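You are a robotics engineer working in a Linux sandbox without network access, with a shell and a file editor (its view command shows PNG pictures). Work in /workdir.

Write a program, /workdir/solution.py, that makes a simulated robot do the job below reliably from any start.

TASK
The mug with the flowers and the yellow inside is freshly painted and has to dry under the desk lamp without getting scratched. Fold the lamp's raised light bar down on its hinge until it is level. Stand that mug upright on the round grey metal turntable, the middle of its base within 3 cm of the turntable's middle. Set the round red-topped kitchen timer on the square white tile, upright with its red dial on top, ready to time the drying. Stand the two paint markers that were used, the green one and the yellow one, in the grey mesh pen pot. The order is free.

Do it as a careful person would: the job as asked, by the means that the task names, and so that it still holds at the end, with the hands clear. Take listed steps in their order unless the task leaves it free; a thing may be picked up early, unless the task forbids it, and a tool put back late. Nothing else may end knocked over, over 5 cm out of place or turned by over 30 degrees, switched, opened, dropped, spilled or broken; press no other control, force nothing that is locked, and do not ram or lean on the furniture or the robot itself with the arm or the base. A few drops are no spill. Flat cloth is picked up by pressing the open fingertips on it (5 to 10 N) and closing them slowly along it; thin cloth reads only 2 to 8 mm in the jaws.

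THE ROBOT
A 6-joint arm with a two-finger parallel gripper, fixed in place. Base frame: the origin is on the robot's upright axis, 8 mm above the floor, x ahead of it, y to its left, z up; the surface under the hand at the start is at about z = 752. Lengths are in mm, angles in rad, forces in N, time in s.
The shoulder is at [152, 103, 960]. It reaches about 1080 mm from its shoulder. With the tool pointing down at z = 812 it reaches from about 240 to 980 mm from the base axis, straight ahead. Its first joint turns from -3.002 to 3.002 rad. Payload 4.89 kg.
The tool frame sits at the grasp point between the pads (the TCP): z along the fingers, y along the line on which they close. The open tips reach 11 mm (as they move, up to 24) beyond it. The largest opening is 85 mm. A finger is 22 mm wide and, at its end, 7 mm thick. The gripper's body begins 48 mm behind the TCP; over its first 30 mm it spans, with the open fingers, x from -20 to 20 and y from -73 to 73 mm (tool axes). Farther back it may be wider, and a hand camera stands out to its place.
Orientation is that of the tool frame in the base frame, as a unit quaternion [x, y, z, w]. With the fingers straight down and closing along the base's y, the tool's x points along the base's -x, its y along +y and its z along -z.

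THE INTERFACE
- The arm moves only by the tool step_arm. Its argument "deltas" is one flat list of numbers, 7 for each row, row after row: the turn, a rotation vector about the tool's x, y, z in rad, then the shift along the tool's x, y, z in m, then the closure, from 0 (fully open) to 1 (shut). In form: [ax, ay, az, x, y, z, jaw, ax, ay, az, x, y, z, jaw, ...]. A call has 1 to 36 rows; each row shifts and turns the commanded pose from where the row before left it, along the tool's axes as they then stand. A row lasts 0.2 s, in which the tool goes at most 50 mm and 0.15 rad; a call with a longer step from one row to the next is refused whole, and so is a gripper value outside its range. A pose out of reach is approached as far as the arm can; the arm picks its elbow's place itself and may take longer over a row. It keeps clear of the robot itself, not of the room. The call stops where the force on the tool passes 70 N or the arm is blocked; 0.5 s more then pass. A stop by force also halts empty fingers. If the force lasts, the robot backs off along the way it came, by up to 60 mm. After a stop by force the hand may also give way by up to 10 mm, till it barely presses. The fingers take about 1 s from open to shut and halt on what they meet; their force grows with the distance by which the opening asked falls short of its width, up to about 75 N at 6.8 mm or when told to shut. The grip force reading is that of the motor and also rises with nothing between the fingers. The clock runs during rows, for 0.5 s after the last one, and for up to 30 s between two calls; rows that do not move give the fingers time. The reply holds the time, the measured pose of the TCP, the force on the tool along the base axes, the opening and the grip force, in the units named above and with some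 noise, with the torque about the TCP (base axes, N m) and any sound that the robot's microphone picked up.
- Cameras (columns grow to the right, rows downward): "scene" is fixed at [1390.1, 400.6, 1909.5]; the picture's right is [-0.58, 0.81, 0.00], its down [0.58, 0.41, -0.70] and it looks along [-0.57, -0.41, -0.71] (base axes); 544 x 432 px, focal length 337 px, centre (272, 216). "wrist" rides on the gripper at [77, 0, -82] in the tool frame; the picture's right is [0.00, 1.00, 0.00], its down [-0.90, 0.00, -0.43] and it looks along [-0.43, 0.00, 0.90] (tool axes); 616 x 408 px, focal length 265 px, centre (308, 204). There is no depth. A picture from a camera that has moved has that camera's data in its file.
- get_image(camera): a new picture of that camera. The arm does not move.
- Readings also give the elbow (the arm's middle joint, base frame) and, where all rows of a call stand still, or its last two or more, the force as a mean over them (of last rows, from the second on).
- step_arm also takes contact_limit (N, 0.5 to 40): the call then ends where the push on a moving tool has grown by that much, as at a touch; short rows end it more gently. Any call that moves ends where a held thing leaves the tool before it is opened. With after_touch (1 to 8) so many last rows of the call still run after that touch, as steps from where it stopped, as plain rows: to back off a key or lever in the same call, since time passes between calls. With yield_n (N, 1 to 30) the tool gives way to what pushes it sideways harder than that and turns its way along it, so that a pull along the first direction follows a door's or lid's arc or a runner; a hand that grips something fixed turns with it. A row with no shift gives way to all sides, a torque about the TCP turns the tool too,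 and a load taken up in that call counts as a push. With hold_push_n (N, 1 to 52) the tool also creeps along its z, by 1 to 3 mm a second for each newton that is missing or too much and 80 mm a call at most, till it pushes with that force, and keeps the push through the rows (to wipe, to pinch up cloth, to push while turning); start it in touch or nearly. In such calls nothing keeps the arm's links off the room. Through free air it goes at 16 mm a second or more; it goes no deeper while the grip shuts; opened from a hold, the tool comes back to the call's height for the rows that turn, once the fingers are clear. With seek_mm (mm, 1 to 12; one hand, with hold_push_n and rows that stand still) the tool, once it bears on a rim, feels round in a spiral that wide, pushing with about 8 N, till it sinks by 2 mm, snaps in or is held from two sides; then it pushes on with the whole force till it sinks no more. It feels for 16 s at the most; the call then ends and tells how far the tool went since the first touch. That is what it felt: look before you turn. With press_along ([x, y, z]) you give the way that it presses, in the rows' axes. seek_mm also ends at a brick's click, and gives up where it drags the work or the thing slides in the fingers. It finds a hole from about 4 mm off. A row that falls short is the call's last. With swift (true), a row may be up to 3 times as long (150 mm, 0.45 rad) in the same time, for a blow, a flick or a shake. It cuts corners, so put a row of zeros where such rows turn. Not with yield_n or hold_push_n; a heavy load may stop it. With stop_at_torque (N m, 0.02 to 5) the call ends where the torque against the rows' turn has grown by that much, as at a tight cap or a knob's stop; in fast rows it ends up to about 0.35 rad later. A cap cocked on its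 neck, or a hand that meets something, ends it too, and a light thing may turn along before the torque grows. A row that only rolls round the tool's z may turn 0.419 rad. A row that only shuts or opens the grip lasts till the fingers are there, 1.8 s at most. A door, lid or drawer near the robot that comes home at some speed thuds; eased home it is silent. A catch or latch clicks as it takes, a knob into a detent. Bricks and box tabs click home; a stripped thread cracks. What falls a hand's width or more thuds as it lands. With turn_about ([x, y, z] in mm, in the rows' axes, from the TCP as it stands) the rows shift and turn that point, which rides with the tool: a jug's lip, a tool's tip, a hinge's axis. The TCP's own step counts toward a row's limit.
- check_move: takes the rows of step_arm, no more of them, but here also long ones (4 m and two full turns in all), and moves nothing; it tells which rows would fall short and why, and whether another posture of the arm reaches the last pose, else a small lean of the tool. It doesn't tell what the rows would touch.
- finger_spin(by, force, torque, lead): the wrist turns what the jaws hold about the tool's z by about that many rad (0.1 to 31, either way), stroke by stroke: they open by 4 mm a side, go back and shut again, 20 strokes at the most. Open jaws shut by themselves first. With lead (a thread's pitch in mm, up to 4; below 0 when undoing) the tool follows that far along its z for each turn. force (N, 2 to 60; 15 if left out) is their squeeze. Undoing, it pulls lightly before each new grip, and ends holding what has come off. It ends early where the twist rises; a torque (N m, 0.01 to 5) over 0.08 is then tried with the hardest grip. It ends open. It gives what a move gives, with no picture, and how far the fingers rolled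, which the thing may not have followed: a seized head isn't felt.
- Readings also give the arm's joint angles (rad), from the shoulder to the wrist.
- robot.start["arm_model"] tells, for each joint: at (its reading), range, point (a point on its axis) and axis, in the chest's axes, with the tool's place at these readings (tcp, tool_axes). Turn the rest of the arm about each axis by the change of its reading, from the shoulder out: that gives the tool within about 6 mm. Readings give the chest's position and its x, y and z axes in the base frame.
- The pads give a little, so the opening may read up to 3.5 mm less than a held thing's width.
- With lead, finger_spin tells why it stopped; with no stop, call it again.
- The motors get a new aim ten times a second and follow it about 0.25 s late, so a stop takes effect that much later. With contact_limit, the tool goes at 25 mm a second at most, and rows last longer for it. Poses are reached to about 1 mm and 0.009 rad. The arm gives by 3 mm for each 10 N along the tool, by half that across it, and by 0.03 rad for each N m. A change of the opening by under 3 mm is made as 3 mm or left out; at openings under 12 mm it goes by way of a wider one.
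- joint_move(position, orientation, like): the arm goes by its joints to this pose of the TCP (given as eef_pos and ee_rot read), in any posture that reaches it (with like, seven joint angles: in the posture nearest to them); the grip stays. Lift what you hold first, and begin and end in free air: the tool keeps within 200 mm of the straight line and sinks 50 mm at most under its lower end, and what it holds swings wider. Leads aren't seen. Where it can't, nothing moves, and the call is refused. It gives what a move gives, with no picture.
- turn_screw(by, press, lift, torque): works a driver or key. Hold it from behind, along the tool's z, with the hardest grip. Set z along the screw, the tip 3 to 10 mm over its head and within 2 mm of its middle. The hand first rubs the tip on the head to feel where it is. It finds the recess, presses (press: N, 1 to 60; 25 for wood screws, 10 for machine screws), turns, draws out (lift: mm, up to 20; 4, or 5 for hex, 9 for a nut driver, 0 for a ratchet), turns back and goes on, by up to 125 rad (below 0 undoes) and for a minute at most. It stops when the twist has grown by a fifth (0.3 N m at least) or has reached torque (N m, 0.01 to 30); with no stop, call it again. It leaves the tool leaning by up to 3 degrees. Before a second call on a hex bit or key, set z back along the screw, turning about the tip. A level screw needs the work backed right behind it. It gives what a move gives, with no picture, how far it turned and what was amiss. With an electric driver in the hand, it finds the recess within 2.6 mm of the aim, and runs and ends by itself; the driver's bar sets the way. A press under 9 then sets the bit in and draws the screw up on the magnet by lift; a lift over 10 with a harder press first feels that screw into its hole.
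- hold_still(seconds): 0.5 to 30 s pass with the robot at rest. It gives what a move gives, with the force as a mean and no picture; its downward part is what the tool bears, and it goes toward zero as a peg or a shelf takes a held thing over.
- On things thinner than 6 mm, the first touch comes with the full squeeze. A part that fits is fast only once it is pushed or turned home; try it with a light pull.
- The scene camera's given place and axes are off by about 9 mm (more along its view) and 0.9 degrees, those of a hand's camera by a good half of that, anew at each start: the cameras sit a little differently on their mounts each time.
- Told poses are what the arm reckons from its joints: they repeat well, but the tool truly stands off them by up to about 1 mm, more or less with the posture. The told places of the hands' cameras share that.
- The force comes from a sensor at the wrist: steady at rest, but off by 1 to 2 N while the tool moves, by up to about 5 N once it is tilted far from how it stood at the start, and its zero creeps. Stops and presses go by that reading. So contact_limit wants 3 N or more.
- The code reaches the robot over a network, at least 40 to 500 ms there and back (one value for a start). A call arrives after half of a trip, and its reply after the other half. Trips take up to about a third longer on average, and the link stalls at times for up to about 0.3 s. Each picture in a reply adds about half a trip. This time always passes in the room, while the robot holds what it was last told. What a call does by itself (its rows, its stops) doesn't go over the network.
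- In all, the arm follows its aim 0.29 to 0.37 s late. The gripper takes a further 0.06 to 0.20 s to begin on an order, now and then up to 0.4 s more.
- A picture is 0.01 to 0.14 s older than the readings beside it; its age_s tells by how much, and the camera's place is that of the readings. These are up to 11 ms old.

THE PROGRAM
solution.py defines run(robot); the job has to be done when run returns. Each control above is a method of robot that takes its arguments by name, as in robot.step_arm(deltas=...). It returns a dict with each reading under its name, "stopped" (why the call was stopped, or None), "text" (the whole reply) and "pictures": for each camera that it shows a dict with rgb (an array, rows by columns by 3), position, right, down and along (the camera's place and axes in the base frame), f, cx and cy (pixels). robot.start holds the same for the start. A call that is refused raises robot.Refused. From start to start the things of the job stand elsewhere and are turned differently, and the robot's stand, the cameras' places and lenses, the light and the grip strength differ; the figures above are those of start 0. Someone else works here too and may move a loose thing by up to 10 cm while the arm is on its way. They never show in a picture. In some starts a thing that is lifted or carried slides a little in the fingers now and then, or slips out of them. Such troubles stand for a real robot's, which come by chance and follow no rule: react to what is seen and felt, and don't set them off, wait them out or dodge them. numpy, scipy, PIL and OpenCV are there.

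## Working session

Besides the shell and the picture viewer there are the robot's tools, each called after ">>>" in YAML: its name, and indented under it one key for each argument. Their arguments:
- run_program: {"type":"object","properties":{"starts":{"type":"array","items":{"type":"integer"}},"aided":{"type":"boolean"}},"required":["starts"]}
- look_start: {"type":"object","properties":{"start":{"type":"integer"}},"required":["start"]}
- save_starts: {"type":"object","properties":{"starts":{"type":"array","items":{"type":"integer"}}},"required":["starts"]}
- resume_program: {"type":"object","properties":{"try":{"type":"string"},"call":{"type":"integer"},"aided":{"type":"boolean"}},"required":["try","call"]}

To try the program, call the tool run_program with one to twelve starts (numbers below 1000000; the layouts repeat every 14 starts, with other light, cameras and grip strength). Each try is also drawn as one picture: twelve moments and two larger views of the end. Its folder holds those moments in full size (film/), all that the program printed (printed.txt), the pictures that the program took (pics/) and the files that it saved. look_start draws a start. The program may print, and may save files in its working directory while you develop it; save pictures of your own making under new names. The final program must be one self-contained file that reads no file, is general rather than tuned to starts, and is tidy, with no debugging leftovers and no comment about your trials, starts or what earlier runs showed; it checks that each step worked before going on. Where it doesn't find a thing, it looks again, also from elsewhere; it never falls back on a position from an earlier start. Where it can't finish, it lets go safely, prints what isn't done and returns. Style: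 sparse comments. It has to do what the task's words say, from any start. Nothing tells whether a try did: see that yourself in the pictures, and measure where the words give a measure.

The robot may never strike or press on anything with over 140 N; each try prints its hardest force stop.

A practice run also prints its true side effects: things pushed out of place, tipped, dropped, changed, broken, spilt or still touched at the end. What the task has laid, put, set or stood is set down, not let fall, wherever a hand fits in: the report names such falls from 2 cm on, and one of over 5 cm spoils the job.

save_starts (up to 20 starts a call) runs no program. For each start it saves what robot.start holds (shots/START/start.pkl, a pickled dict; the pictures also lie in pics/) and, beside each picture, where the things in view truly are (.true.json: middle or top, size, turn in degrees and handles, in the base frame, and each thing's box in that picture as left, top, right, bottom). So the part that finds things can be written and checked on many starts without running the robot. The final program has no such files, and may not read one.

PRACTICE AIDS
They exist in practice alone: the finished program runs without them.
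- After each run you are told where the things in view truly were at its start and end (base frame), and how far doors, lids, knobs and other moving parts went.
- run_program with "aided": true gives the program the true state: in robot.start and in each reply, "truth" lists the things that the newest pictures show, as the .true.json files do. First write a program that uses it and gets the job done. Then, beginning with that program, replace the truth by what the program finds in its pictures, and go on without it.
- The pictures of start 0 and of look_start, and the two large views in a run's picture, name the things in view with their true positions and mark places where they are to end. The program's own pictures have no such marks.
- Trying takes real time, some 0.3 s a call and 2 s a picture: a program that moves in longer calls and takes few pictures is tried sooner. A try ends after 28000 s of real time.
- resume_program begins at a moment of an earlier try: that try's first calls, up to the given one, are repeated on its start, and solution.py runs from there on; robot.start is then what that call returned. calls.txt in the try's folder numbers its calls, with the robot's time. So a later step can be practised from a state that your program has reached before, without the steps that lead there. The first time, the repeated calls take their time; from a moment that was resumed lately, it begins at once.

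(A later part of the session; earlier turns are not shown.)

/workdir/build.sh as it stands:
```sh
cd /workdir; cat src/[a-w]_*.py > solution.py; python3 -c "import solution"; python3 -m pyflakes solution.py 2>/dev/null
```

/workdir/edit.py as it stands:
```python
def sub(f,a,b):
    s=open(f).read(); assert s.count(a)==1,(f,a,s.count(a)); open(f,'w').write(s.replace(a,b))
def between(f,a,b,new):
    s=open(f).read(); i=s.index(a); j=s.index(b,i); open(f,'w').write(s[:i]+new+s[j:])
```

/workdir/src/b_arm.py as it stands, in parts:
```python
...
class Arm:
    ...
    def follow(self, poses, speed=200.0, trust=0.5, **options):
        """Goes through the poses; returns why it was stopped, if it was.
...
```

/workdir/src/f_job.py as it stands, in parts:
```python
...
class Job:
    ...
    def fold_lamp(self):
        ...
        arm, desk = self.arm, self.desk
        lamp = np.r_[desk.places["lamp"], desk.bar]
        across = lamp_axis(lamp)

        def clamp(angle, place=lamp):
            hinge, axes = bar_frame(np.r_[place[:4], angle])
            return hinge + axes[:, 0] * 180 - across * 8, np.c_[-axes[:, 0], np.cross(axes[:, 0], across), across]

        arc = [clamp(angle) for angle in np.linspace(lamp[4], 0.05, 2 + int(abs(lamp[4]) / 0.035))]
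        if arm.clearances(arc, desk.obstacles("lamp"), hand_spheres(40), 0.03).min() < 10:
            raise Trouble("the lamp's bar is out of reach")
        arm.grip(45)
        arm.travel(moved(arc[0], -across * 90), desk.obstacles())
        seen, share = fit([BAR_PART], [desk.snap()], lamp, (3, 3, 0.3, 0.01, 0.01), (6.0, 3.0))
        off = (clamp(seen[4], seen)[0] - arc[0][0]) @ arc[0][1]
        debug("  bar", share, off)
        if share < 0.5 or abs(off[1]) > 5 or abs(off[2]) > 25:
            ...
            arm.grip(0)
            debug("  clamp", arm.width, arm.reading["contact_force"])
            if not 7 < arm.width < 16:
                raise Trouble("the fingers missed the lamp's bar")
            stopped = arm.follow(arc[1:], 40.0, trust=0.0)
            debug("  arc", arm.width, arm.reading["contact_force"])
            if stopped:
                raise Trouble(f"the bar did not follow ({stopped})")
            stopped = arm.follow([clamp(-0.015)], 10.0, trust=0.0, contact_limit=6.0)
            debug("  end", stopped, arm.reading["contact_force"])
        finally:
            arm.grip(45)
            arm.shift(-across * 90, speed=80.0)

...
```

```bash
cd /workdir && ls runs | tail -12; for d in runs/022_* runs/021_*; do echo == $d; grep -E "lamp|bar|clamp|arc|end " $d/printed.txt | cut -c1-220; done
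```

```text
019_start1
020_start0
020_start2
020_start5
021_start1
021_start2
021_start3
021_start5
022_start4
022_start6
022_start7
022_start8
== runs/022_start4
survey lamp [ 687.5  -384.12  763.12    0.78] 1.04
  still_there lamp 0.92 0.48
  review lamp [ 0.34 -0.33  0.    0.  ] 1.01 0.92
lamp [ 688.33 -384.45  762.83] [44.69 59.88]
  still_there lamp 0.9 0.38
  review lamp [-0.51  0.29  0.3  -0.  ] 1.04 0.9
lamp [ 688.21 -384.26  763.02] [44.68 59.68]
  bar 0.86 [ -0.37  -0.16 -14.23]
  clamp 11.2 [0.1, 4.5, 3.3]
  arc 11.2 [0.8, 5.5, 5.0]
  end None [1.8, 5.4, 6.6]
  still_there lamp 0.92 0.3
  review lamp [ 0.17 -0.19  0.1   0.  ] 1.03 0.92
lamp [ 688.92 -384.59  762.15] [44.72 -0.03]
  still_there lamp 0.9 0.38
  review lamp [-0.67  0.43  0.97 -0.  ] 1.05 0.9
lamp [ 688.94 -384.35  762.01] [44.6  -0.06]
== runs/022_start6
survey lamp [ 775.44 -340.68  752.04    0.87] 1.05
  still_there lamp 0.9 0.69
  review lamp [ 0.35 -0.6   0.    0.  ] 1.05 0.9
lamp [ 774.46 -340.48  754.31] [49.82 59.86]
  still_there lamp 0.9 1.02
  review lamp [ 1.84 -0.81 -2.27  0.  ] 1.05 0.9
lamp [ 774.57 -340.42  754.38] [49.95 59.81]
  bar 0.92 [ -0.2    0.29 -12.3 ]
  clamp 10.8 [-0.1, -3.8, 1.2]
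  arc 10.8 [3.0, -4.3, 7.3]
  end stopped in row 2: the force on the tool changed by as much as was asked; the commanded pose now lies on the row's line, as far along as the tool got [-2.0, -2.0, 1.7]
  still_there lamp 0.9 1.73
  review lamp [ 2.46  0.5  -2.34  0.01] 1.04 0.9
lamp [ 775.58 -339.16  754.11] [50.61  3.5 ]
  bar 1.0 [ -2.49   1.   -14.68]
  clamp 11.2 [-0.8, -1.7, 1.0]
  arc 10.8 [6.2, -3.5, 5.3]
  end stopped in row 4: the force on the tool changed by as much as was asked; the commanded pose now lies on the row's line, as far along as the tool got [3.1, -4.2, 0.1]
  still_there lamp 0.9 1.35
  review lamp [ 2.12 -0.07 -2.07 -0.  ] 1.06 0.9
lamp [ 776.26 -338.44  754.  ] [50.76  2.96]
  bar 1.0 [-10.07   1.14 -13.95]
  clamp 10.8 [4.2, -6.3, 1.6]
  arc 10.8 [1.9, -3.9, 1.2]
  end stopped in row 3: the force on the tool changed by as much as was asked; the commanded pose now lies on the row's line, as far along as the tool got [1.3, -3.7, 2.1]
  still_there lamp 0.9 1.45
  review lamp [ 2.22 -0.36 -1.96 -0.01] 1.05 0.9
lamp [ 777.22 -338.04  754.08] [50.68  2.83]
  bar 0.98 [ -8.23   1.   -13.74]
  clamp 11.2 [-2.0, -1.3, 1.5]
  arc 10.8 [3.3, -6.2, 0.9]
  end stopped in row 5: the force on the tool changed by as much as was asked; the commanded pose now lies on the row's line, as far along as the tool got [1.3, -3.0, 1.2]
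  still_there lamp 0.92 1.68
  review lamp [ 2.5   0.12 -2.04 -0.  ] 1.05 0.9
lamp [ 777.89 -336.94  754.18] [50.96  2.73]
  bar 0.98 [ -8.61   1.23 -13.46]
  clamp 11.2 [1.6, -2.9, 3.2]
  arc 10.8 [2.4, -5.0, 3.4]
  end stopped in row 4: the force on the tool changed by as much as was asked; the commanded pose now lies on the row's line, as far along as the tool got [4.1, -3.6, 3.8]
  still_there lamp 0.9 3.28
  review lamp [ 3.38  1.74 -2.14 -0.01] 1.05 0.9
lamp [ 779.74 -334.39  754.4 ] [50.56  2.4 ]
  still_there lamp 0.9 0.78
  review lamp [ 1.55 -0.8  -2.35 -0.  ] 1.06 0.9
lamp [ 779.81 -334.43  754.28] [50.51  2.35]
== runs/022_start7
survey lamp [ 715.13 -413.72  752.62    0.82] 1.03
  still_there lamp 0.94 0.26
  review lamp [-0.24 -0.08  0.    0.  ] 1.05 0.94
lamp [ 715.06 -413.6   752.59] [47.25 59.78]
  still_there lamp 0.94 0.39
  review lamp [-0.37 -0.23  0.03 -0.  ] 1.05 0.94
lamp [ 715.04 -413.8   752.56] [47.11 59.64]
  bar 0.86 [-0.44  0.03 -4.6 ]
  clamp 11.2 [3.4, -1.7, 1.2]
  arc 11.2 [4.1, 2.2, 7.6]
  end None [4.5, 2.7, 7.3]
  still_there lamp 0.92 1.55
  review lamp [0.82 1.38 0.06 0.01] 1.06 0.92
lamp [ 715.91 -412.33  752.38] [47.28 -0.25]
  still_there lamp 0.92 0.25
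  review lamp [-0.1  -0.14  0.24  0.  ] 1.06 0.92
lamp [ 715.97 -412.48  752.33] [47.27 -0.22]
== runs/022_start8
survey lamp [ 698.21 -477.2   763.75    0.67] 1.05
  still_there lamp 0.9 0.04
  review lamp [-0.03  0.05 -0.   -0.  ] 1.04 0.9
lamp [ 697.6  -476.83  765.1 ] [38.11 60.02]
  still_there lamp 0.88 0.39
  review lamp [ 0.74 -0.61 -1.35  0.  ] 1.04 0.88
lamp [ 697.81 -477.11  764.91] [38.23 60.  ]
  bar 0.93 [0.03 0.18 2.21]
  clamp 10.9 [1.2, 1.0, -5.0]
  arc 11.2 [2.6, 0.7, -0.3]
  end None [1.2, 2.6, 1.7]
  still_there lamp 0.88 0.94
  review lamp [ 1.37  0.06 -1.15  0.  ] 1.06 0.88
lamp [ 698.67 -476.57  764.7 ] [38.49  0.09]
  still_there lamp 0.9 0.22
  review lamp [ 0.55 -0.08 -0.94  0.  ] 1.05 0.9
lamp [ 698.69 -476.35  764.92] [38.44  0.03]
== runs/021_start1
survey lamp [ 692.09 -418.79  769.21    0.72] 1.04
  review lamp [ 0.35  0.76  0.   -0.  ] 0.88 0.9
lamp [ 692.85 -417.38  769.36] [41.81 59.88]
  review lamp [-0.64 -0.32 -0.14 -0.01] 0.89 0.92
lamp [ 692.63 -417.12  769.5 ] [41.39 59.9 ]
  bar 0.88 [-0.16  0.42 -4.06]
  clamp 10.9 [-3.6, 0.0, 0.2]
  arc 11.2 [0.4, -0.4, 6.4]
  end None [-0.2, 0.3, 6.0]
  review lamp [ 0.14 -0.63 -0.28  0.01] 0.86 0.9
lamp [ 693.34 -417.12  769.52] [41.39  0.31]
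  review lamp [-0.72 -0.89 -0.3   0.01] 0.91 0.92
lamp [ 693.19 -417.37  769.34] [41.3   0.22]
== runs/021_start2
survey lamp [ 726.05 -460.64  762.83    0.72] 1.04
  review lamp [-0.45 -1.22  0.    0.  ] 0.92 0.94
lamp [ 726.32 -463.11  762.15] [41.1  59.86]
  review lamp [-0.22  1.14  0.69  0.  ] 0.89 0.92
lamp [ 726.21 -463.16  762.67] [40.85 59.73]
  bar 0.86 [ -0.29  -0.01 -12.96]
  clamp 11.2 [-1.3, -3.8, 2.4]
  arc 11.2 [0.4, -2.0, 5.9]
  end None [0.6, -2.0, 5.8]
  review lamp [0.31 1.65 0.17 0.01] 0.94 0.92
lamp [ 726.68 -462.79  762.56] [41.42  0.02]
  review lamp [-0.34  1.04  0.27 -0.  ] 0.85 0.92
lamp [ 727.   -463.19  762.07] [41.57  0.11]
== runs/021_start3
survey lamp [ 754.28 -336.11  758.96    0.87] 1.04
  review lamp [-0.08  0.08  0.    0.  ] 0.89 0.9
lamp [ 754.67 -336.    758.98] [50.15 59.91]
  review lamp [-0.29  0.1  -0.02 -0.  ] 0.87 0.9
lamp [ 754.8  -335.84  759.08] [50.04 59.91]
  bar 0.95 [-0.19  0.47  1.78]
  clamp 11.2 [-2.5, 3.0, 1.3]
  arc 11.2 [1.5, 2.5, 6.7]
  end None [1.5, 2.3, 5.0]
  review lamp [ 0.2   0.81 -0.12  0.01] 0.81 0.92
lamp [ 755.37 -334.93  758.97] [50.22  0.15]
  review lamp [-0.64 -0.21 -0.01  0.  ] 0.87 0.9
lamp [ 755.26 -335.03  759.05] [50.26  0.24]
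== runs/021_start5
survey lamp [ 698.46 -350.68  752.45    0.83] 1.04
  review lamp [ 0.84 -0.17  0.   -0.  ] 0.93 0.9
lamp [ 698.96 -350.9   752.55] [47.1  59.91]
  review lamp [-0.68  0.19 -0.1   0.  ] 0.81 0.94
lamp [ 698.61 -351.07  752.48] [47.14 59.8 ]
  bar 0.86 [ -0.22  -0.1  -11.71]
  clamp 10.8 [1.0, -1.6, -2.2]
  arc 11.2 [3.3, 0.4, 4.0]
  end None [2.5, 0.5, 3.9]
  review lamp [ 0.78  0.4  -0.03  0.  ] 0.96 0.9
lamp [ 699.03 -350.76  752.45] [47.29  0.54]
  review lamp [  32.25 -188.54    0.      0.  ] 0.84 0.54
Trouble: the lamp's bar is not to be seen.
  review lamp None 0.5 0.54
  still_there lamp 0.25 2.05
  review lamp [-31.65 189.13   0.    -0.01] 1.04 0.97
lamp [ 699.11 -350.25  752.42] [47.23  0.55]
```

```bash
cd /workdir && cut -c1-160 runs/022_start6/calls.txt | sed -n 140,200p
```

```text
140 302.9 s step_arm
141 303.3 s get_image
142 306.0 s step_arm
143 306.5 s check_move
144 310.1 s step_arm
145 310.6 s get_image
146 315.2 s step_arm
147 317.2 s step_arm
148 318.7 s step_arm
149 319.1 s get_image
150 321.8 s step_arm
151 323.4 s step_arm
152 324.0 s check_move
153 331.2 s step_arm
154 331.6 s get_image
155 335.2 s step_arm
156 340.7 s step_arm
157 343.5 s step_arm
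158 345.4 s step_arm
159 348.5 s step_arm
160 348.9 s check_move
161 351.8 s step_arm
162 352.3 s get_image
163 353.2 s check_move
164 356.8 s step_arm
165 357.3 s get_image
166 357.9 s check_move
167 362.2 s step_arm
168 362.6 s get_image
169 363.6 s check_move
170 367.5 s step_arm
171 367.9 s get_image
172 369.3 s check_move
173 372.4 s step_arm
174 372.8 s get_image
175 373.4 s check_move
176 376.1 s step_arm
177 376.4 s get_image
178 378.7 s step_arm
179 379.1 s check_move
180 382.9 s step_arm
181 383.3 s get_image
182 388.5 s step_arm
183 391.0 s step_arm
184 399.3 s step_arm
185 405.3 s step_arm
186 406.5 s step_arm
187 409.1 s step_arm
188 412.0 s step_arm
189 412.4 s check_move
190 417.1 s step_arm
191 417.5 s get_image
192 419.0 s check_move
193 422.1 s step_arm
194 422.5 s get_image
195 423.2 s check_move
196 425.9 s step_arm
197 426.2 s get_image
198 428.0 s step_arm
199 428.4 s check_move
200 434.0 s step_arm
```

```bash
cd /workdir && python3 - <<'E'
from edit import *
f='src/f_job.py'
sub(f,"np.linspace(lamp[4], 0.05, 2 + int(abs(lamp[4]) / 0.035))","np.linspace(lamp[4], 0.0, 2 + int(abs(lamp[4]) / 0.035))")
sub(f,"arm.follow([clamp(-0.015)], 10.0, trust=0.0, contact_limit=6.0)","arm.follow([clamp(-0.012)], 10.0, trust=0.0, contact_limit=8.0)")
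E
bash build.sh
```

```text
(no output)
```

>>> run_program:
  starts: [6,9,10,11,12,13]

```text
start 6: the program ran to its end; ended at 484 s after 233 calls; force stops 0; side effects: none; picture: runs/023_start6/film.png
truly, at the start (base frame, mm): light bar of the lamp middle [828.0, -278.0, 1282.0], turned to 60.0 degrees (shut 0.0, open 60.0); daisy mug middle [786.0, 433.0, 801.0], turned -130.0 degrees; middle of the banding wheel top [893.0, 241.0, 815.0], turned -130.0 degrees; kitchen timer middle [599.0, -227.0, 771.0], turned -99.0 degrees; test tile middle [719.0, 86.0, 756.0], turned 41.0 degrees; new green paint marker middle [537.0, 148.0, 760.0], turned -130.0 degrees; pen pot middle [390.0, 56.0, 802.0], turned -4.0 degrees; yellow paint marker middle [615.0, 240.0, 760.0], turned -130.0 degrees
truly, at the end (base frame, mm): light bar of the lamp middle [882.0, -212.0, 1139.0], turned to -0.0 degrees (shut 0.0, open 60.0); daisy mug middle [904.0, 265.0, 863.0], turned -114.0 degrees; kitchen timer middle [720.0, 86.0, 777.0], turned -72.0 degrees; test tile middle [719.0, 86.0, 756.0], turned 41.0 degrees; new green paint marker middle [380.0, 76.0, 819.0], turned -91.0 degrees; pen pot middle [390.0, 56.0, 802.0], turned -4.0 degrees
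truly, parts that move: light bar of the lamp turns from 0 (shut) to 60 (open) degrees: 60 at the start, -0 to 60 on the way, -0 at the end; dial turns from 0 (shut) to 355 (open) degrees: 0 at the start, 0 to 0 on the way, 0 at the end; wheel head turns from 0 (shut) to 360 (open) degrees: -0 at the start, -1.2 to -0 on the way, -1.2 at the end; lamp switch turns from -10 (shut) to 10 (open) degrees: 10 at the start, 10 to 10 on the way, 10 at the end
9
  move pot 1.0 24.0 [402.1   79.18 879.26] [-1.28 -1.27 54.11] 7.33
  still_there pot 1.0 1.54
  review pot None 0.66 1.0
  put touch 1.94 12.8 [0.7, -0.9, 2.1]
  still_there pot 0.77 0.19
  review pot [ 0.39 -0.89 -0.    0.  ] 1.1 0.75
green marker in pot 0.79 [-8. 24.  4.] [-0.04 -0.08  1.  ]
yellow marker in pot 0.0 [-8.  4.  4.] [-0.13 -0.08  0.99]
  still_there pot 0.71 0.27
  review pot [ 0.19  0.2   0.   -0.  ] 1.09 0.71
  still_there yellow marker 1.0 0.7
  review yellow marker [ 0.21  0.65  0.   -0.  ] 1.1 1.0
  move yellow marker 0.0 34.0 [569.61 279.94 777.1 ] [-40.26   0.   -35.52] 31.18
  still_there yellow marker 1.0 2.64
  review yellow marker [ 2.08 -1.9  -0.    0.  ] 1.03 1.0
  touch 1.9
  still_there yellow marker 0.95 4.77
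  gripped yellow marker 12.8 92.1 318.4
  move pot 1.0 24.0 [402.45  33.91 878.69] [-0.09  1.27 54.36] 6.81
  still_there pot 0.93 0.57
  review pot None 0.53 1.0
  put touch 1.71 12.8 [0.6, -0.7, 3.3]
  still_there pot 0.79 0.53
  review pot [-0.12 -0.07 -0.    0.  ] 1.0 0.75
green marker in pot 0.69 [-16.  28.   4.] [ 0.04 -0.13  0.99]
yellow marker in pot 0.73 [ -4. -20.   4.] [-0.08 -0.04  1.  ]
  still_there lamp 0.9 0.62
  review lamp [ 1.29 -1.   -2.84 -0.  ] 1.06 0.9
lamp [ 774.64 -340.23  754.14] [49.74 59.8 ]
  bar 0.9 [ -0.38   0.54 -11.75]
  clamp 10.8 [2.0, -6.8, 3.5]
  arc 10.8 [4.1, -2.8, 5.8]
  end stopped in row 3: the force on the tool changed by as much as was asked; the commanded pose now lies on the row's line, as far along as the tool got [3.2, -3.2, 0.6]
  still_there lamp 0.9 1.31
  review lamp [ 2.22 -0.04 -2.29  0.01] 1.05 0.9
lamp [ 774.98 -339.08  754.48] [50.39  0.04]
  still_there timer 1.0 0.37
  review timer [-0.02 -0.36  0.   -0.  ] 0.97 1.0
  still_there tile 1.0 0.14
  review tile None 0.33 1.0
stands_on timer 1.08
  still_there mug 0.98 0.36
  review mug [0.31 0.15 0.   0.  ] 0.92 1.0
  still_there turntable 0.96 0.06
  review turntable None 0.41 1.0
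stands_on mug 5.01
  still_there pot 0.75 0.08
  review pot [ 1.88 -0.54  0.   -0.  ] 1.01 0.71
green marker in pot 0.67 [-16.  24.   4.] [ 0.   -0.04  1.  ]
yellow marker in pot 0.72 [ -8. -20.   4.] [-0.04 -0.04  1.  ]
  still_there pot 0.71 1.53
  review pot [-1.78  0.36 -0.    0.  ] 1.01 0.75
green marker in pot 0.7 [-12.  24.   4.] [0. 0. 1.]
yellow marker in pot 0.73 [ -4. -20.   4.] [-0.08 -0.04  1.  ]
  still_there lamp 0.9 0.88
  review lamp [ 1.6  -1.14 -2.63 -0.  ] 1.05 0.9
lamp [ 775.12 -339.29  754.4 ] [50.32  0.01]
Done.

start 9: the program ran to its end; ended at 377 s after 214 calls; force stops 0; side effects: none; picture: runs/023_start9/film.png
truly, at the start (base frame, mm): light bar of the lamp middle [767.0, -324.0, 1297.0], turned to 60.0 degrees (shut 0.0, open 60.0); daisy mug middle [853.0, 495.0, 817.0], turned -134.0 degrees; middle of the banding wheel top [864.0, 189.0, 831.0], turned -134.0 degrees; kitchen timer middle [685.0, -193.0, 786.0], turned 140.0 degrees; test tile middle [703.0, 64.0, 772.0], turned -39.0 degrees; new green paint marker middle [503.0, 119.0, 775.0], turned -134.0 degrees; pen pot middle [403.0, 3.0, 818.0], turned -83.0 degrees; yellow paint marker middle [586.0, 206.0, 775.0], turned -134.0 degrees
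truly, at the end (base frame, mm): light bar of the lamp middle [824.0, -262.0, 1155.0], turned to 0.2 degrees (shut 0.0, open 60.0); daisy mug middle [876.0, 211.0, 879.0], turned -111.0 degrees; kitchen timer middle [703.0, 65.0, 792.0], turned 161.0 degrees; test tile middle [704.0, 64.0, 772.0], turned -39.0 degrees; pen pot middle [403.0, 3.0, 818.0], turned -83.0 degrees; yellow paint marker middle [396.0, 23.0, 835.0], turned -85.0 degrees
truly, parts that move: light bar of the lamp turns from 0 (shut) to 60 (open) degrees: 60 at the start, 0.2 to 60 on the way, 0.2 at the end; dial turns from 0 (shut) to 355 (open) degrees: 0 at the start, 0 to 0.2 on the way, 0.2 at the end; lamp switch turns from -10 (shut) to 10 (open) degrees: 10 at the start, 10 to 10 on the way, 10 at the end; wheel head turns from 0 (shut) to 360 (open) degrees: -0 at the start, -0 to 0.9 on the way, 0.8 at the end
1.0
  touch 0.59
  still_there green marker 0.86 2.17
  gripped green marker 12.8 96.9 177.7
  move pot 1.0 24.0 [418.22 -17.79 896.25] [ 4.98  1.27 54.27] 7.04
  still_there pot 1.0 3.31
  review pot [-3.09 -1.36  0.    0.  ] 0.91 1.0
  put touch -0.15 12.8 [-5.8, 0.8, -0.6]
  still_there pot 0.88 1.1
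  review pot [ 0.43 -1.91  0.    0.  ] 1.14 0.73
green marker in pot 0.73 [ -4. -16.   4.] [-0.08 -0.04  1.  ]
yellow marker in pot 0.0 [28. 16.  4.] [-0.32 -0.2   0.93]
  still_there pot 0.94 1.46
  review pot [ 0.72  1.27 -0.   -0.  ] 1.14 0.94
  still_there yellow marker 1.0 0.03
  review yellow marker [-0.   -0.01  0.    0.  ] 1.09 1.0
  move yellow marker 0.0 34.0 [543.43 247.2  794.02] [-43.73  -0.   -35.52] 31.18
  still_there yellow marker 1.0 0.36
  review yellow marker [ 0.1  -0.34 -0.   -0.  ] 1.04 0.97
  touch 0.58
  still_there yellow marker 0.92 1.41
  gripped yellow marker 12.8 96.5 236.1
  move pot 1.0 24.0 [416.01  26.04 895.39] [ 3.93 -1.27 53.89] 6.5
  still_there pot 0.93 4.21
  review pot [-3.95 -1.21  0.    0.  ] 0.89 0.97
  put touch -0.39 12.8 [-5.9, 0.7, -0.7]
  still_there pot 0.85 0.7
  review pot [-0.47  0.33 -0.    0.  ] 1.06 0.88
green marker in pot 0.74 [ -4. -20.   4.] [-0.08 -0.04  1.  ]
yellow marker in pot 0.76 [-8. 24.  4.] [-0.04 -0.08  1.  ]
  still_there lamp 0.9 0.18
  review lamp [ 0.05 -0.21 -0.62 -0.  ] 1.05 0.9
lamp [ 710.19 -384.22  769.12] [46.28 60.03]
  bar 0.93 [  0.02   0.37 -11.15]
  clamp 10.8 [0.7, 1.9, -0.4]
  arc 11.2 [6.3, 5.0, 4.3]
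  end None [5.3, 4.9, 5.2]
  still_there lamp 0.9 1.02
  review lamp [ 0.23  1.01 -0.35  0.01] 1.04 0.9
lamp [ 710.71 -383.27  769.09] [46.72  0.3 ]
  still_there timer 1.0 0.15
  review timer [-0.15  0.08  0.   -0.  ] 0.97 1.0
  still_there tile 1.0 0.2
  review tile None 0.33 1.0
stands_on timer 0.66
  still_there mug 0.96 0.35
  review mug [0.12 0.33 0.   0.  ] 0.92 0.96
  still_there turntable 0.94 0.26
  review turntable None 0.36 0.96
stands_on mug 4.47
  still_there pot 0.75 0.51
  review pot [-1.39  0.62  0.   -0.  ] 1.06 0.75
green marker in pot 0.72 [  0. -24.   4.] [-0.13  0.    0.99]
yellow marker in pot 0.76 [-4. 24.  4.] [-0.08 -0.08  0.99]
  still_there pot 0.73 0.93
  review pot [ 1.43 -0.63 -0.    0.  ] 1.03 0.9
green marker in pot 0.72 [ -4. -20.   4.] [-0.08  0.    1.  ]
yellow marker in pot 0.76 [-8. 24.  4.] [-0.04 -0.08  1.  ]
  still_there lamp 0.9 0.32
  review lamp [-0.07  0.22 -0.33  0.  ] 1.05 0.9
lamp [ 710.58 -382.99  769.39] [46.84  0.35]
Done.

start 10: the program ran to its end; ended at 483 s after 233 calls; force stops 0; side effects: none; picture: runs/023_start10/film.png
truly, at the start (base frame, mm): light bar of the lamp middle [777.0, -299.0, 1289.0], turned to 60.0 degrees (shut 0.0, open 60.0); daisy mug middle [841.0, 534.0, 809.0], turned -134.0 degrees; middle of the banding wheel top [873.0, 214.0, 823.0], turned -134.0 degrees; kitchen timer middle [448.0, -129.0, 778.0], turned 22.0 degrees; test tile middle [743.0, 34.0, 764.0], turned -126.0 degrees; new green paint marker middle [513.0, 144.0, 767.0], turned -134.0 degrees; pen pot middle [387.0, 13.0, 810.0], turned -85.0 degrees; yellow paint marker middle [595.0, 230.0, 767.0], turned -134.0 degrees
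truly, at the end (base frame, mm): light bar of the lamp middle [833.0, -238.0, 1146.0], turned to -0.0 degrees (shut 0.0, open 60.0); daisy mug middle [883.0, 236.0, 871.0], turned -110.0 degrees; kitchen timer middle [744.0, 33.0, 784.0], turned 45.0 degrees; test tile middle [743.0, 34.0, 764.0], turned -126.0 degrees; pen pot middle [387.0, 13.0, 810.0], turned -85.0 degrees; yellow paint marker middle [383.0, -9.0, 827.0], turned -86.0 degrees
truly, parts that move: light bar of the lamp turns from 0 (shut) to 60 (open) degrees: 60 at the start, -0 to 60 on the way, -0 at the end; dial turns from 0 (shut) to 355 (open) degrees: 0 at the start, 0 to 0 on the way, 0 at the end; lamp switch turns from -10 (shut) to 10 (open) degrees: 10 at the start, 10 to 10 on the way, 10 at the end; wheel head turns from 0 (shut) to 360 (open) degrees: -0 at the start, -0 to 0.7 on the way, 0.6 at the end

  review green marker [ 1.11 -1.13 -0.   -0.  ] 1.07 0.97
  touch 0.19
  gripped green marker 12.8 48.5 247.5
  move pot 1.0 24.0 [399.53  34.42 888.45] [ 3.08 -1.27 54.31] 7.21
  still_there pot 0.93 1.95
  review pot [-1.04  1.69 -0.   -0.  ] 0.9 1.0
  put touch -1.35 12.8 [1.4, -1.1, -0.9]
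  still_there pot 0.69 0.31
  review pot [-0.11  0.3  -0.   -0.  ] 1.1 0.69
green marker in pot 0.81 [-8. 24.  4.] [-0.08 -0.08  0.99]
yellow marker in pot 0.0 [-8. 28.  4.] [ 0.12 -0.32  0.94]
  still_there pot 0.69 0.56
  review pot [1.15 0.37 0.   0.  ] 1.13 0.79
  still_there yellow marker 1.0 0.88
  review yellow marker [ 0.8   0.35 -0.    0.  ] 1.07 1.0
  move yellow marker 0.0 34.0 [552.74 271.44 785.81] [-43.67   0.   -35.52] 31.18
  still_there yellow marker 0.97 0.21
  review yellow marker [-0.12 -0.13 -0.   -0.  ] 1.0 0.97
  touch 0.09
  still_there yellow marker 0.89 3.44
  gripped yellow marker 12.8 49.0 315.9
  move pot 1.0 24.0 [403.33 -10.07 887.14] [ 4.15  1.27 54.18] 6.51
  still_there pot 0.93 3.05
  review pot None 0.74 0.97
  put touch -1.24 12.8 [0.4, -1.4, -0.5]
  still_there pot 0.77 0.47
  review pot [-0.18  0.56  0.    0.  ] 0.99 0.75
green marker in pot 0.79 [-8. 20.  4.] [-0.08 -0.04  1.  ]
yellow marker in pot 0.73 [ -4. -20.   4.] [-0.08 -0.04  1.  ]
  still_there lamp 0.88 0.26
  review lamp [ 0.26 -0.3  -0.35 -0.  ] 1.03 0.88
lamp [ 719.59 -359.73  760.73] [46.24 59.99]
  bar 0.86 [  0.08   0.32 -10.76]
  clamp 10.8 [-1.4, 0.0, -1.2]
  arc 10.8 [0.4, 1.3, -0.3]
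  end None [1.8, 3.0, 4.1]
  still_there lamp 0.9 0.67
  review lamp [ 0.03  0.69 -0.17  0.01] 1.04 0.9
lamp [ 719.73 -358.93  760.72] [46.36 -0.08]
  still_there timer 1.0 0.13
  review timer [-0.08  0.1  -0.    0.  ] 0.99 1.0
  still_there tile 1.0 0.27
  review tile None 0.4 1.0
stands_on timer 1.42
  still_there mug 0.98 0.15
  review mug [-0.18  0.05 -0.    0.  ] 0.98 0.98
  still_there turntable 0.98 0.3
  review turntable None 0.33 0.98
stands_on mug 3.57
  still_there pot 0.77 0.37
  review pot [ 0.23 -0.29 -0.   -0.  ] 1.04 0.73
green marker in pot 0.78 [-8. 24.  4.] [-0.08 -0.08  0.99]
yellow marker in pot 0.73 [ -4. -24.   4.] [-0.08  0.04  1.  ]
  still_there pot 0.71 0.53
  review pot [-0.31  0.02  0.    0.  ] 1.03 0.75
green marker in pot 0.79 [-8. 24.  4.] [-0.08 -0.08  0.99]
yellow marker in pot 0.72 [  0. -20.   4.] [-0.13 -0.04  0.99]
  still_there lamp 0.9 0.17
  review lamp [-0.12 -0.13 -0.15  0.  ] 1.01 0.9
lamp [ 719.56 -358.84  760.98] [46.67  0.04]
Done.

start 11: the program ran to its end; ended at 424 s after 233 calls; force stops 0; side effects: none; picture: runs/023_start11/film.png
truly, at the start (base frame, mm): light bar of the lamp middle [802.0, -272.0, 1279.0], turned to 60.0 degrees (shut 0.0, open 60.0); daisy mug middle [925.0, 446.0, 799.0], turned -131.0 degrees; middle of the banding wheel top [871.0, 245.0, 813.0], turned -131.0 degrees; kitchen timer middle [499.0, -126.0, 768.0], turned 6.0 degrees; test tile middle [717.0, 126.0, 754.0], turned -54.0 degrees; new green paint marker middle [515.0, 156.0, 757.0], turned -131.0 degrees; pen pot middle [485.0, 41.0, 800.0], turned 25.0 degrees; yellow paint marker middle [593.0, 247.0, 757.0], turned -131.0 degrees
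truly, at the end (base frame, mm): light bar of the lamp middle [856.0, -208.0, 1136.0], turned to -0.0 degrees (shut 0.0, open 60.0); daisy mug middle [881.0, 268.0, 861.0], turned -110.0 degrees; kitchen timer middle [717.0, 127.0, 774.0], turned 34.0 degrees; test tile middle [718.0, 126.0, 754.0], turned -54.0 degrees; new green paint marker middle [477.0, 19.0, 817.0], turned -89.0 degrees; pen pot middle [485.0, 41.0, 800.0], turned 25.0 degrees
truly, parts that move: light bar of the lamp turns from 0 (shut) to 60 (open) degrees: 60 at the start, -0 to 60 on the way, -0 at the end; dial turns from 0 (shut) to 355 (open) degrees: 0 at the start, 0 to 0 on the way, 0 at the end; lamp switch turns from -10 (shut) to 10 (open) degrees: 10 at the start, 10 to 10 on the way, 10 at the end; wheel head turns from 0 (shut) to 360 (open) degrees: -0 at the start, -0 to 0.9 on the way, 0.3 at the end
ker [ 1.85 -1.31 -0.   -0.  ] 1.08 1.0
  touch 1.52
  gripped green marker 12.8 56.6 219.2
  move pot 1.0 24.0 [497.56  18.39 877.81] [ 1.58  1.27 53.98] 6.99
  still_there pot 0.97 2.15
  review pot [-1.96  0.96 -0.   -0.  ] 0.92 0.96
  put touch 0.79 12.8 [0.7, 1.9, 2.1]
  still_there pot 0.62 1.77
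  review pot [-0.77  0.93 -0.    0.  ] 1.17 0.56
green marker in pot 0.73 [ -4. -20.   4.] [-0.08 -0.04  1.  ]
yellow marker in pot 0.01 [-20. -16.   4.] [ 0.36 -0.12  0.93]
  still_there pot 0.58 0.48
  review pot [-0.11  0.15  0.   -0.  ] 1.17 0.6
  still_there yellow marker 1.0 0.3
  review yellow marker [ 0.24  0.18 -0.   -0.  ] 1.03 1.0
  move yellow marker 0.0 34.0 [547.5  286.49 775.08] [-40.54   0.   -35.52] 31.18
  still_there yellow marker 0.97 1.11
  review yellow marker [ 1.05 -0.28 -0.    0.  ] 1.03 0.97
  touch 0.92
  still_there yellow marker 0.95 3.73
  gripped yellow marker 12.8 56.6 279.3
  move pot 1.0 24.0 [496.32  64.65 877.37] [ 0.35 -1.27 53.97] 6.74
  still_there pot 0.89 1.14
  review pot [-1.1  -0.35 -0.   -0.  ] 0.83 0.89
  put touch 0.53 12.8 [0.8, 1.8, 3.1]
  still_there pot 0.65 0.92
  review pot [ 0.73 -0.6   0.   -0.  ] 1.03 0.52
green marker in pot 0.73 [ -4. -20.   4.] [-0.08 -0.04  1.  ]
yellow marker in pot 0.76 [-8. 28.  4.] [-0.04 -0.13  0.99]
  still_there lamp 0.9 0.52
  review lamp [ 0.16 -0.55 -0.35  0.  ] 1.03 0.9
lamp [ 749.12 -334.77  750.2 ] [49.43 59.95]
  bar 0.88 [ -0.02   0.26 -12.46]
  clamp 10.8 [2.6, -1.3, 6.5]
  arc 10.8 [6.1, 0.5, 7.4]
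  end None [3.1, 0.5, 7.9]
  still_there lamp 0.9 0.28
  review lamp [ 0.17  0.24 -0.37  0.  ] 1.05 0.9
lamp [ 749.29 -334.17  750.42] [49.74  0.12]
  still_there timer 1.0 0.12
  review timer [-0.01 -0.12  0.    0.  ] 1.0 1.0
  still_there tile 0.98 0.5
  review tile None 0.29 1.0
stands_on timer 0.5
  still_there mug 0.83 0.4
  review mug [-0.33 -0.28  0.    0.  ] 0.98 0.83
  still_there turntable 0.88 0.23
  review turntable None 0.22 0.83
stands_on mug 4.41
  still_there pot 0.6 1.2
  review pot [ 0.5   0.04  0.   -0.  ] 1.04 0.52
green marker in pot 0.73 [ -4. -20.   4.] [-0.08 -0.04  1.  ]
yellow marker in pot 0.75 [-8. 28.  4.] [-0.04 -0.13  0.99]
  still_there pot 0.6 1.07
  review pot [-1.03  0.69 -0.    0.  ] 1.03 0.58
green marker in pot 0.73 [ -4. -20.   4.] [-0.08 -0.04  1.  ]
yellow marker in pot 0.75 [-8. 28.  4.] [-0.04 -0.13  0.99]
  still_there lamp 0.9 0.49
  review lamp [ 0.01 -0.5  -0.6  -0.  ] 1.05 0.9
lamp [ 749.47 -334.41  750.22] [49.66  0.12]
Done.

start 12: the program ran to its end; ended at 392 s after 225 calls; force stops 0; side effects: none; picture: runs/023_start12/film.png
truly, at the start (base frame, mm): light bar of the lamp middle [762.0, -351.0, 1290.0], turned to 60.0 degrees (shut 0.0, open 60.0); daisy mug middle [846.0, 415.0, 809.0], turned -137.0 degrees; middle of the banding wheel top [892.0, 155.0, 823.0], turned -137.0 degrees; kitchen timer middle [643.0, -280.0, 779.0], turned -55.0 degrees; test tile middle [721.0, -6.0, 764.0], turned 33.0 degrees; new green paint marker middle [528.0, 108.0, 768.0], turned -137.0 degrees; pen pot middle [525.0, -44.0, 810.0], turned -95.0 degrees; yellow paint marker middle [616.0, 189.0, 768.0], turned -137.0 degrees
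truly, at the end (base frame, mm): light bar of the lamp middle [824.0, -295.0, 1147.0], turned to -0.0 degrees (shut 0.0, open 60.0); daisy mug middle [905.0, 179.0, 871.0], turned -113.0 degrees; middle of the banding wheel top [892.0, 155.0, 823.0], turned -135.0 degrees; kitchen timer middle [721.0, -7.0, 785.0], turned -23.0 degrees; test tile middle [722.0, -6.0, 764.0], turned 33.0 degrees; new green paint marker middle [503.0, -35.0, 827.0], turned -79.0 degrees; pen pot middle [525.0, -44.0, 810.0], turned -95.0 degrees; yellow paint marker middle [513.0, -25.0, 827.0], turned -79.0 degrees
truly, parts that move: light bar of the lamp turns from 0 (shut) to 60 (open) degrees: 60 at the start, -0 to 60 on the way, -0 at the end; dial turns from 0 (shut) to 355 (open) degrees: 0 at the start, 0 to 0.1 on the way, 0.1 at the end; lamp switch turns from -10 (shut) to 10 (open) degrees: 10 at the start, 10 to 10 on the way, 10 at the end; wheel head turns from 0 (shut) to 360 (open) degrees: -0 at the start, -0 to 2.3 on the way, 2.3 at the end
 [ 1.07 -2.23  0.   -0.  ] 1.07 0.89
  touch 1.37
  gripped green marker 12.8 25.1 194.1
  move pot 1.2 24.0 [521.54 -29.76 887.97] [ 9.33 -4.48 48.77] 7.25
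  still_there pot 1.0 2.49
  review pot [-2.51  0.45 -0.    0.  ] 1.07 1.0
  put touch 0.83 12.8 [-4.2, -0.2, 1.5]
  still_there pot 0.71 0.24
  review pot [-0.96 -0.05  0.    0.  ] 1.03 0.65
green marker in pot 0.63 [  4. -32.   4.] [-0.27  0.27  0.92]
yellow marker in pot 0.0 [-16.  20.   4.] [ 0.08 -0.08  0.99]
  still_there pot 0.65 0.2
  review pot [-0.97  1.18  0.   -0.  ] 1.06 0.73
  still_there yellow marker 1.0 0.35
  review yellow marker [ 0.32 -0.03  0.   -0.  ] 1.08 1.0
  move yellow marker 0.0 34.0 [575.71 233.31 785.23] [-47.63   0.   -35.52] 31.18
  still_there yellow marker 0.95 0.78
  review yellow marker [ 0.14 -0.8  -0.   -0.  ] 0.98 1.0
  touch 1.37
  still_there yellow marker 0.89 4.48
  gripped yellow marker 12.8 25.2 251.9
  move pot 1.0 24.0 [531.67 -19.77 887.48] [10.6  -1.27 54.  ] 7.33
  still_there pot 0.93 0.88
  review pot [-0.54 -0.74 -0.    0.  ] 0.87 0.93
  put touch 0.22 12.8 [-4.8, -0.3, 2.1]
  still_there pot 0.65 1.23
  review pot [ 0.86 -1.27 -0.    0.  ] 0.96 0.67
green marker in pot 0.62 [ -4. -12.   4.] [-0.2   0.32  0.93]
yellow marker in pot 0.61 [-4. 24.  4.] [-0.13 -0.08  0.99]
  still_there lamp 0.9 0.24
  review lamp [ 0.24 -0.42 -0.67 -0.  ] 1.05 0.9
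lamp [ 701.18 -407.27  760.57] [42.54 60.01]
  bar 0.88 [-0.32  1.12 -7.87]
  clamp 10.9 [-2.8, -3.6, 4.4]
  arc 11.2 [0.9, -1.6, 7.5]
  end None [2.5, 0.8, 11.0]
  still_there lamp 0.9 0.05
  review lamp [ 0.16 -0.15 -0.58 -0.  ] 1.06 0.9
lamp [ 701.21 -407.17  760.69] [42.35 -0.02]
  still_there timer 0.98 0.26
  review timer [ 0.29  0.02 -0.   -0.  ] 0.94 0.98
  still_there tile 1.0 0.73
  review tile None 0.41 0.98
stands_on timer 0.32
  still_there mug 0.96 0.19
  review mug [0.2  0.05 0.   0.  ] 0.97 0.96
  still_there turntable 0.92 0.23
  review turntable None 0.37 0.96
stands_on mug 6.42
  still_there pot 0.6 0.8
  review pot [-0.97  0.38 -0.   -0.  ] 1.0 0.62
green marker in pot 0.64 [ -4. -12.   4.] [-0.2   0.32  0.93]
yellow marker in pot 0.6 [ 0. 20.  4.] [-0.17  0.    0.99]
  still_there pot 0.67 0.87
  review pot [ 1.61 -0.05  0.    0.  ] 1.04 0.69
green marker in pot 0.61 [  0. -32.   4.] [-0.24  0.28  0.93]
yellow marker in pot 0.62 [-4. 24.  4.] [-0.13 -0.08  0.99]
  still_there lamp 0.9 0.34
  review lamp [ 0.32 -0.46 -0.71  0.  ] 1.06 0.9
lamp [ 701.17 -407.21  760.73] [42.34 -0.08]
Done.

start 13: the program ran to its end; ended at 410 s after 223 calls; force stops 0; side effects: none; picture: runs/023_start13/film.png
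truly, at the start (base frame, mm): light bar of the lamp middle [751.0, -443.0, 1286.0], turned to 60.0 degrees (shut 0.0, open 60.0); daisy mug middle [927.0, 295.0, 805.0], turned -140.0 degrees; middle of the banding wheel top [902.0, 57.0, 819.0], turned -140.0 degrees; kitchen timer middle [584.0, -322.0, 774.0], turned -149.0 degrees; test tile middle [688.0, -60.0, 760.0], turned 63.0 degrees; new green paint marker middle [536.0, 26.0, 763.0], turned -140.0 degrees; pen pot middle [444.0, -211.0, 806.0], turned -53.0 degrees; yellow paint marker middle [627.0, 103.0, 763.0], turned -140.0 degrees
truly, at the end (base frame, mm): light bar of the lamp middle [813.0, -389.0, 1143.0], turned to 0.1 degrees (shut 0.0, open 60.0); daisy mug middle [915.0, 77.0, 867.0], turned -122.0 degrees; kitchen timer middle [688.0, -60.0, 780.0], turned -119.0 degrees; test tile middle [688.0, -60.0, 760.0], turned 63.0 degrees; new green paint marker middle [421.0, -208.0, 823.0], turned -65.0 degrees; pen pot middle [444.0, -211.0, 806.0], turned -53.0 degrees; yellow paint marker middle [445.0, -232.0, 823.0], turned -65.0 degrees
truly, parts that move: light bar of the lamp turns from 0 (shut) to 60 (open) degrees: 60 at the start, 0.1 to 60 on the way, 0.1 at the end; dial turns from 0 (shut) to 355 (open) degrees: 0 at the start, 0 to 0 on the way, 0 at the end; wheel head turns from 0 (shut) to 360 (open) degrees: -0 at the start, -0.5 to -0 on the way, -0.5 at the end; lamp switch turns from -10 (shut) to 10 (open) degrees: 10 at the start, 10 to 10 on the way, 10 at the end
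 0.   -0.  ] 1.04 0.95
  touch 0.58
  still_there green marker 0.84 3.2
  gripped green marker 12.8 65.5 200.8
  move pot 1.2 24.0 [ 436.9  -198.78  884.48] [23.29 -4.48 48.69] 7.28
  still_there pot 1.0 1.37
  review pot [-0.6   1.28 -0.   -0.  ] 0.89 1.0
  put touch 0.82 12.8 [4.7, -0.7, 2.5]
  still_there pot 0.52 1.88
  review pot [-1.82  0.7   0.    0.  ] 1.08 0.54
green marker in pot 0.72 [-4. 16.  4.] [-0.24 -0.24  0.94]
yellow marker in pot 0.01 [  4. -20.   4.] [-0.25 -0.04  0.97]
  still_there pot 0.52 0.22
  review pot [ 0.14 -0.13  0.    0.  ] 1.09 0.5
  still_there yellow marker 1.0 0.64
  review yellow marker [0.04 0.64 0.   0.  ] 1.04 1.0
  move yellow marker 0.0 34.0 [588.65 148.31 781.62] [-49.9    0.   -35.52] 31.18
  still_there yellow marker 1.0 0.78
  review yellow marker [ 0.5  -0.64 -0.   -0.  ] 1.0 1.0
  touch 0.58
  still_there yellow marker 0.89 2.78
  gripped yellow marker 12.8 65.7 262.5
  move pot 1.0 24.0 [ 464.   -227.8   883.51] [25.72  1.27 53.82] 6.65
  still_there pot 0.93 1.55
  review pot None 0.61 1.0
  put touch 0.09 12.8 [4.7, -0.6, 2.7]
  still_there pot 0.56 0.29
  review pot [ 1.43 -0.14 -0.   -0.  ] 1.06 0.6
green marker in pot 0.69 [ -8. -20.   4.] [-0.19  0.35  0.92]
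yellow marker in pot 0.71 [  4. -24.   4.] [-0.08  0.04  1.  ]
  still_there lamp 0.9 0.42
  review lamp [ 0.17 -0.58 -0.62 -0.  ] 1.05 0.9
lamp [ 685.96 -497.24  757.05] [40.12 59.79]
  bar 0.88 [-0.29  0.49 -9.79]
  clamp 11.2 [3.8, 1.7, 2.3]
  arc 11.2 [7.0, 5.9, 5.7]
  end None [7.4, 5.8, 5.6]
  still_there lamp 0.9 0.78
  review lamp [-0.38 -0.67 -0.68 -0.  ] 1.06 0.9
lamp [ 685.38 -497.3   757.28] [39.95 -0.04]
  still_there timer 1.0 0.4
  review timer [ 0.21 -0.35  0.   -0.  ] 0.98 1.0
  still_there tile 1.0 0.31
  review tile None 0.43 1.0
stands_on timer 0.51
  still_there mug 0.98 0.01
  review mug [ 0.01 -0.05  0.    0.  ] 0.98 0.96
  still_there turntable 0.94 0.38
  review turntable None 0.34 0.96
stands_on mug 3.43
  still_there pot 0.71 0.89
  review pot [-0.15  0.71 -0.    0.  ] 1.05 0.69
green marker in pot 0.69 [-8. 16.  4.] [-0.2  -0.24  0.95]
yellow marker in pot 0.71 [  4. -24.   4.] [-0.08  0.04  1.  ]
  still_there pot 0.67 0.74
  review pot [-1.5  -0.31  0.   -0.  ] 1.04 0.58
green marker in pot 0.72 [-4. 16.  4.] [-0.24 -0.24  0.94]
yellow marker in pot 0.72 [  8. -24.   4.] [-0.13  0.04  0.99]
  still_there lamp 0.92 0.43
  review lamp [ 0.26 -0.64 -0.9   0.  ] 1.05 0.92
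lamp [ 685.34 -497.34  757.14] [40.02 -0.03]
Done.
```

```bash
cd /workdir; for d in runs/023_*; do echo == $d; grep -nE "Trouble|MOVED|touch|gripped|Done|Not done" $d/printed.txt | cut -c1-160; done
```

```text
== runs/023_start10
22:  touch None
24:  gripped timer 62.0 38.1 97.2
28:  put touch 0.5 61.6 [-0.1, 0.0, -1.3]
42:  touch None
49:  touch None
50:  gripped mug 8.0 48.9 171.1
54:  put touch 0.0 8.0 [-0.7, 0.2, -1.6]
68:  touch 0.19
75:  touch 0.19
76:  gripped green marker 12.8 48.5 247.5
80:  put touch -1.35 12.8 [1.4, -1.1, -0.9]
92:  touch 0.09
94:  gripped yellow marker 12.8 49.0 315.9
98:  put touch -1.24 12.8 [0.4, -1.4, -0.5]
134:Done.
== runs/023_start11
22:  touch None
29:  touch None
30:  gripped timer 61.6 55.0 105.8
34:  put touch 0.2 61.6 [0.0, 0.1, -2.7]
48:  touch None
50:  gripped mug 8.0 56.7 153.4
54:  put touch 0.2 8.0 [0.8, -0.9, -2.7]
68:  touch 1.22
75:  touch 1.52
76:  gripped green marker 12.8 56.6 219.2
80:  put touch 0.79 12.8 [0.7, 1.9, 2.1]
92:  touch 0.92
94:  gripped yellow marker 12.8 56.6 279.3
98:  put touch 0.53 12.8 [0.8, 1.8, 3.1]
134:Done.
== runs/023_start12
22:  touch None
24:  gripped timer 61.6 19.7 82.8
28:  put touch 0.2 61.6 [0.0, 0.0, -0.1]
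42:  touch None
44:  gripped mug 7.2 24.8 129.4
48:  put touch 8.2 6.4 [1.1, -0.3, -1.9]
62:  touch 1.47
69:  touch 1.37
70:  gripped green marker 12.8 25.1 194.1
74:  put touch 0.83 12.8 [-4.2, -0.2, 1.5]
86:  touch 1.37
88:  gripped yellow marker 12.8 25.2 251.9
92:  put touch 0.22 12.8 [-4.8, -0.3, 2.1]
128:Done.
== runs/023_start13
22:  touch None
29:  touch None
30:  gripped timer 61.4 63.6 104.0
34:  put touch -0.2 61.4 [0.0, 0.0, -1.2]
48:  touch None
50:  gripped mug 7.0 66.1 152.4
54:  put touch -0.1 7.0 [-0.8, 0.4, -0.7]
68:  touch 0.58
70:  gripped green marker 12.8 65.5 200.8
74:  put touch 0.82 12.8 [4.7, -0.7, 2.5]
86:  touch 0.58
88:  gripped yellow marker 12.8 65.7 262.5
92:  put touch 0.09 12.8 [4.7, -0.6, 2.7]
128:Done.
== runs/023_start6
22:  touch None
24:  gripped timer 61.6 51.0 95.3
28:  put touch 0.2 61.6 [-0.3, -0.4, -2.1]
42:  touch None
49:  touch None
50:  gripped mug 7.2 92.2 174.5
54:  put touch -0.3 7.2 [0.5, -0.5, -1.6]
68:  touch 1.7
75:  touch 1.8
76:  gripped green marker 12.8 91.7 249.9
80:  put touch 1.94 12.8 [0.7, -0.9, 2.1]
92:  touch 1.9
94:  gripped yellow marker 12.8 92.1 318.4
98:  put touch 1.71 12.8 [0.6, -0.7, 3.3]
134:Done.
== runs/023_start9
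22:  touch None
24:  gripped timer 61.6 54.9 82.2
28:  put touch 0.1 61.6 [0.2, 0.1, 0.4]
42:  touch None
44:  gripped mug 7.3 97.0 130.5
48:  put touch -0.1 7.3 [1.7, -0.1, -1.2]
62:  touch 0.59
64:  gripped green marker 12.8 96.9 177.7
68:  put touch -0.15 12.8 [-5.8, 0.8, -0.6]
80:  touch 0.58
82:  gripped yellow marker 12.8 96.5 236.1
86:  put touch -0.39 12.8 [-5.9, 0.7, -0.7]
122:Done.
```

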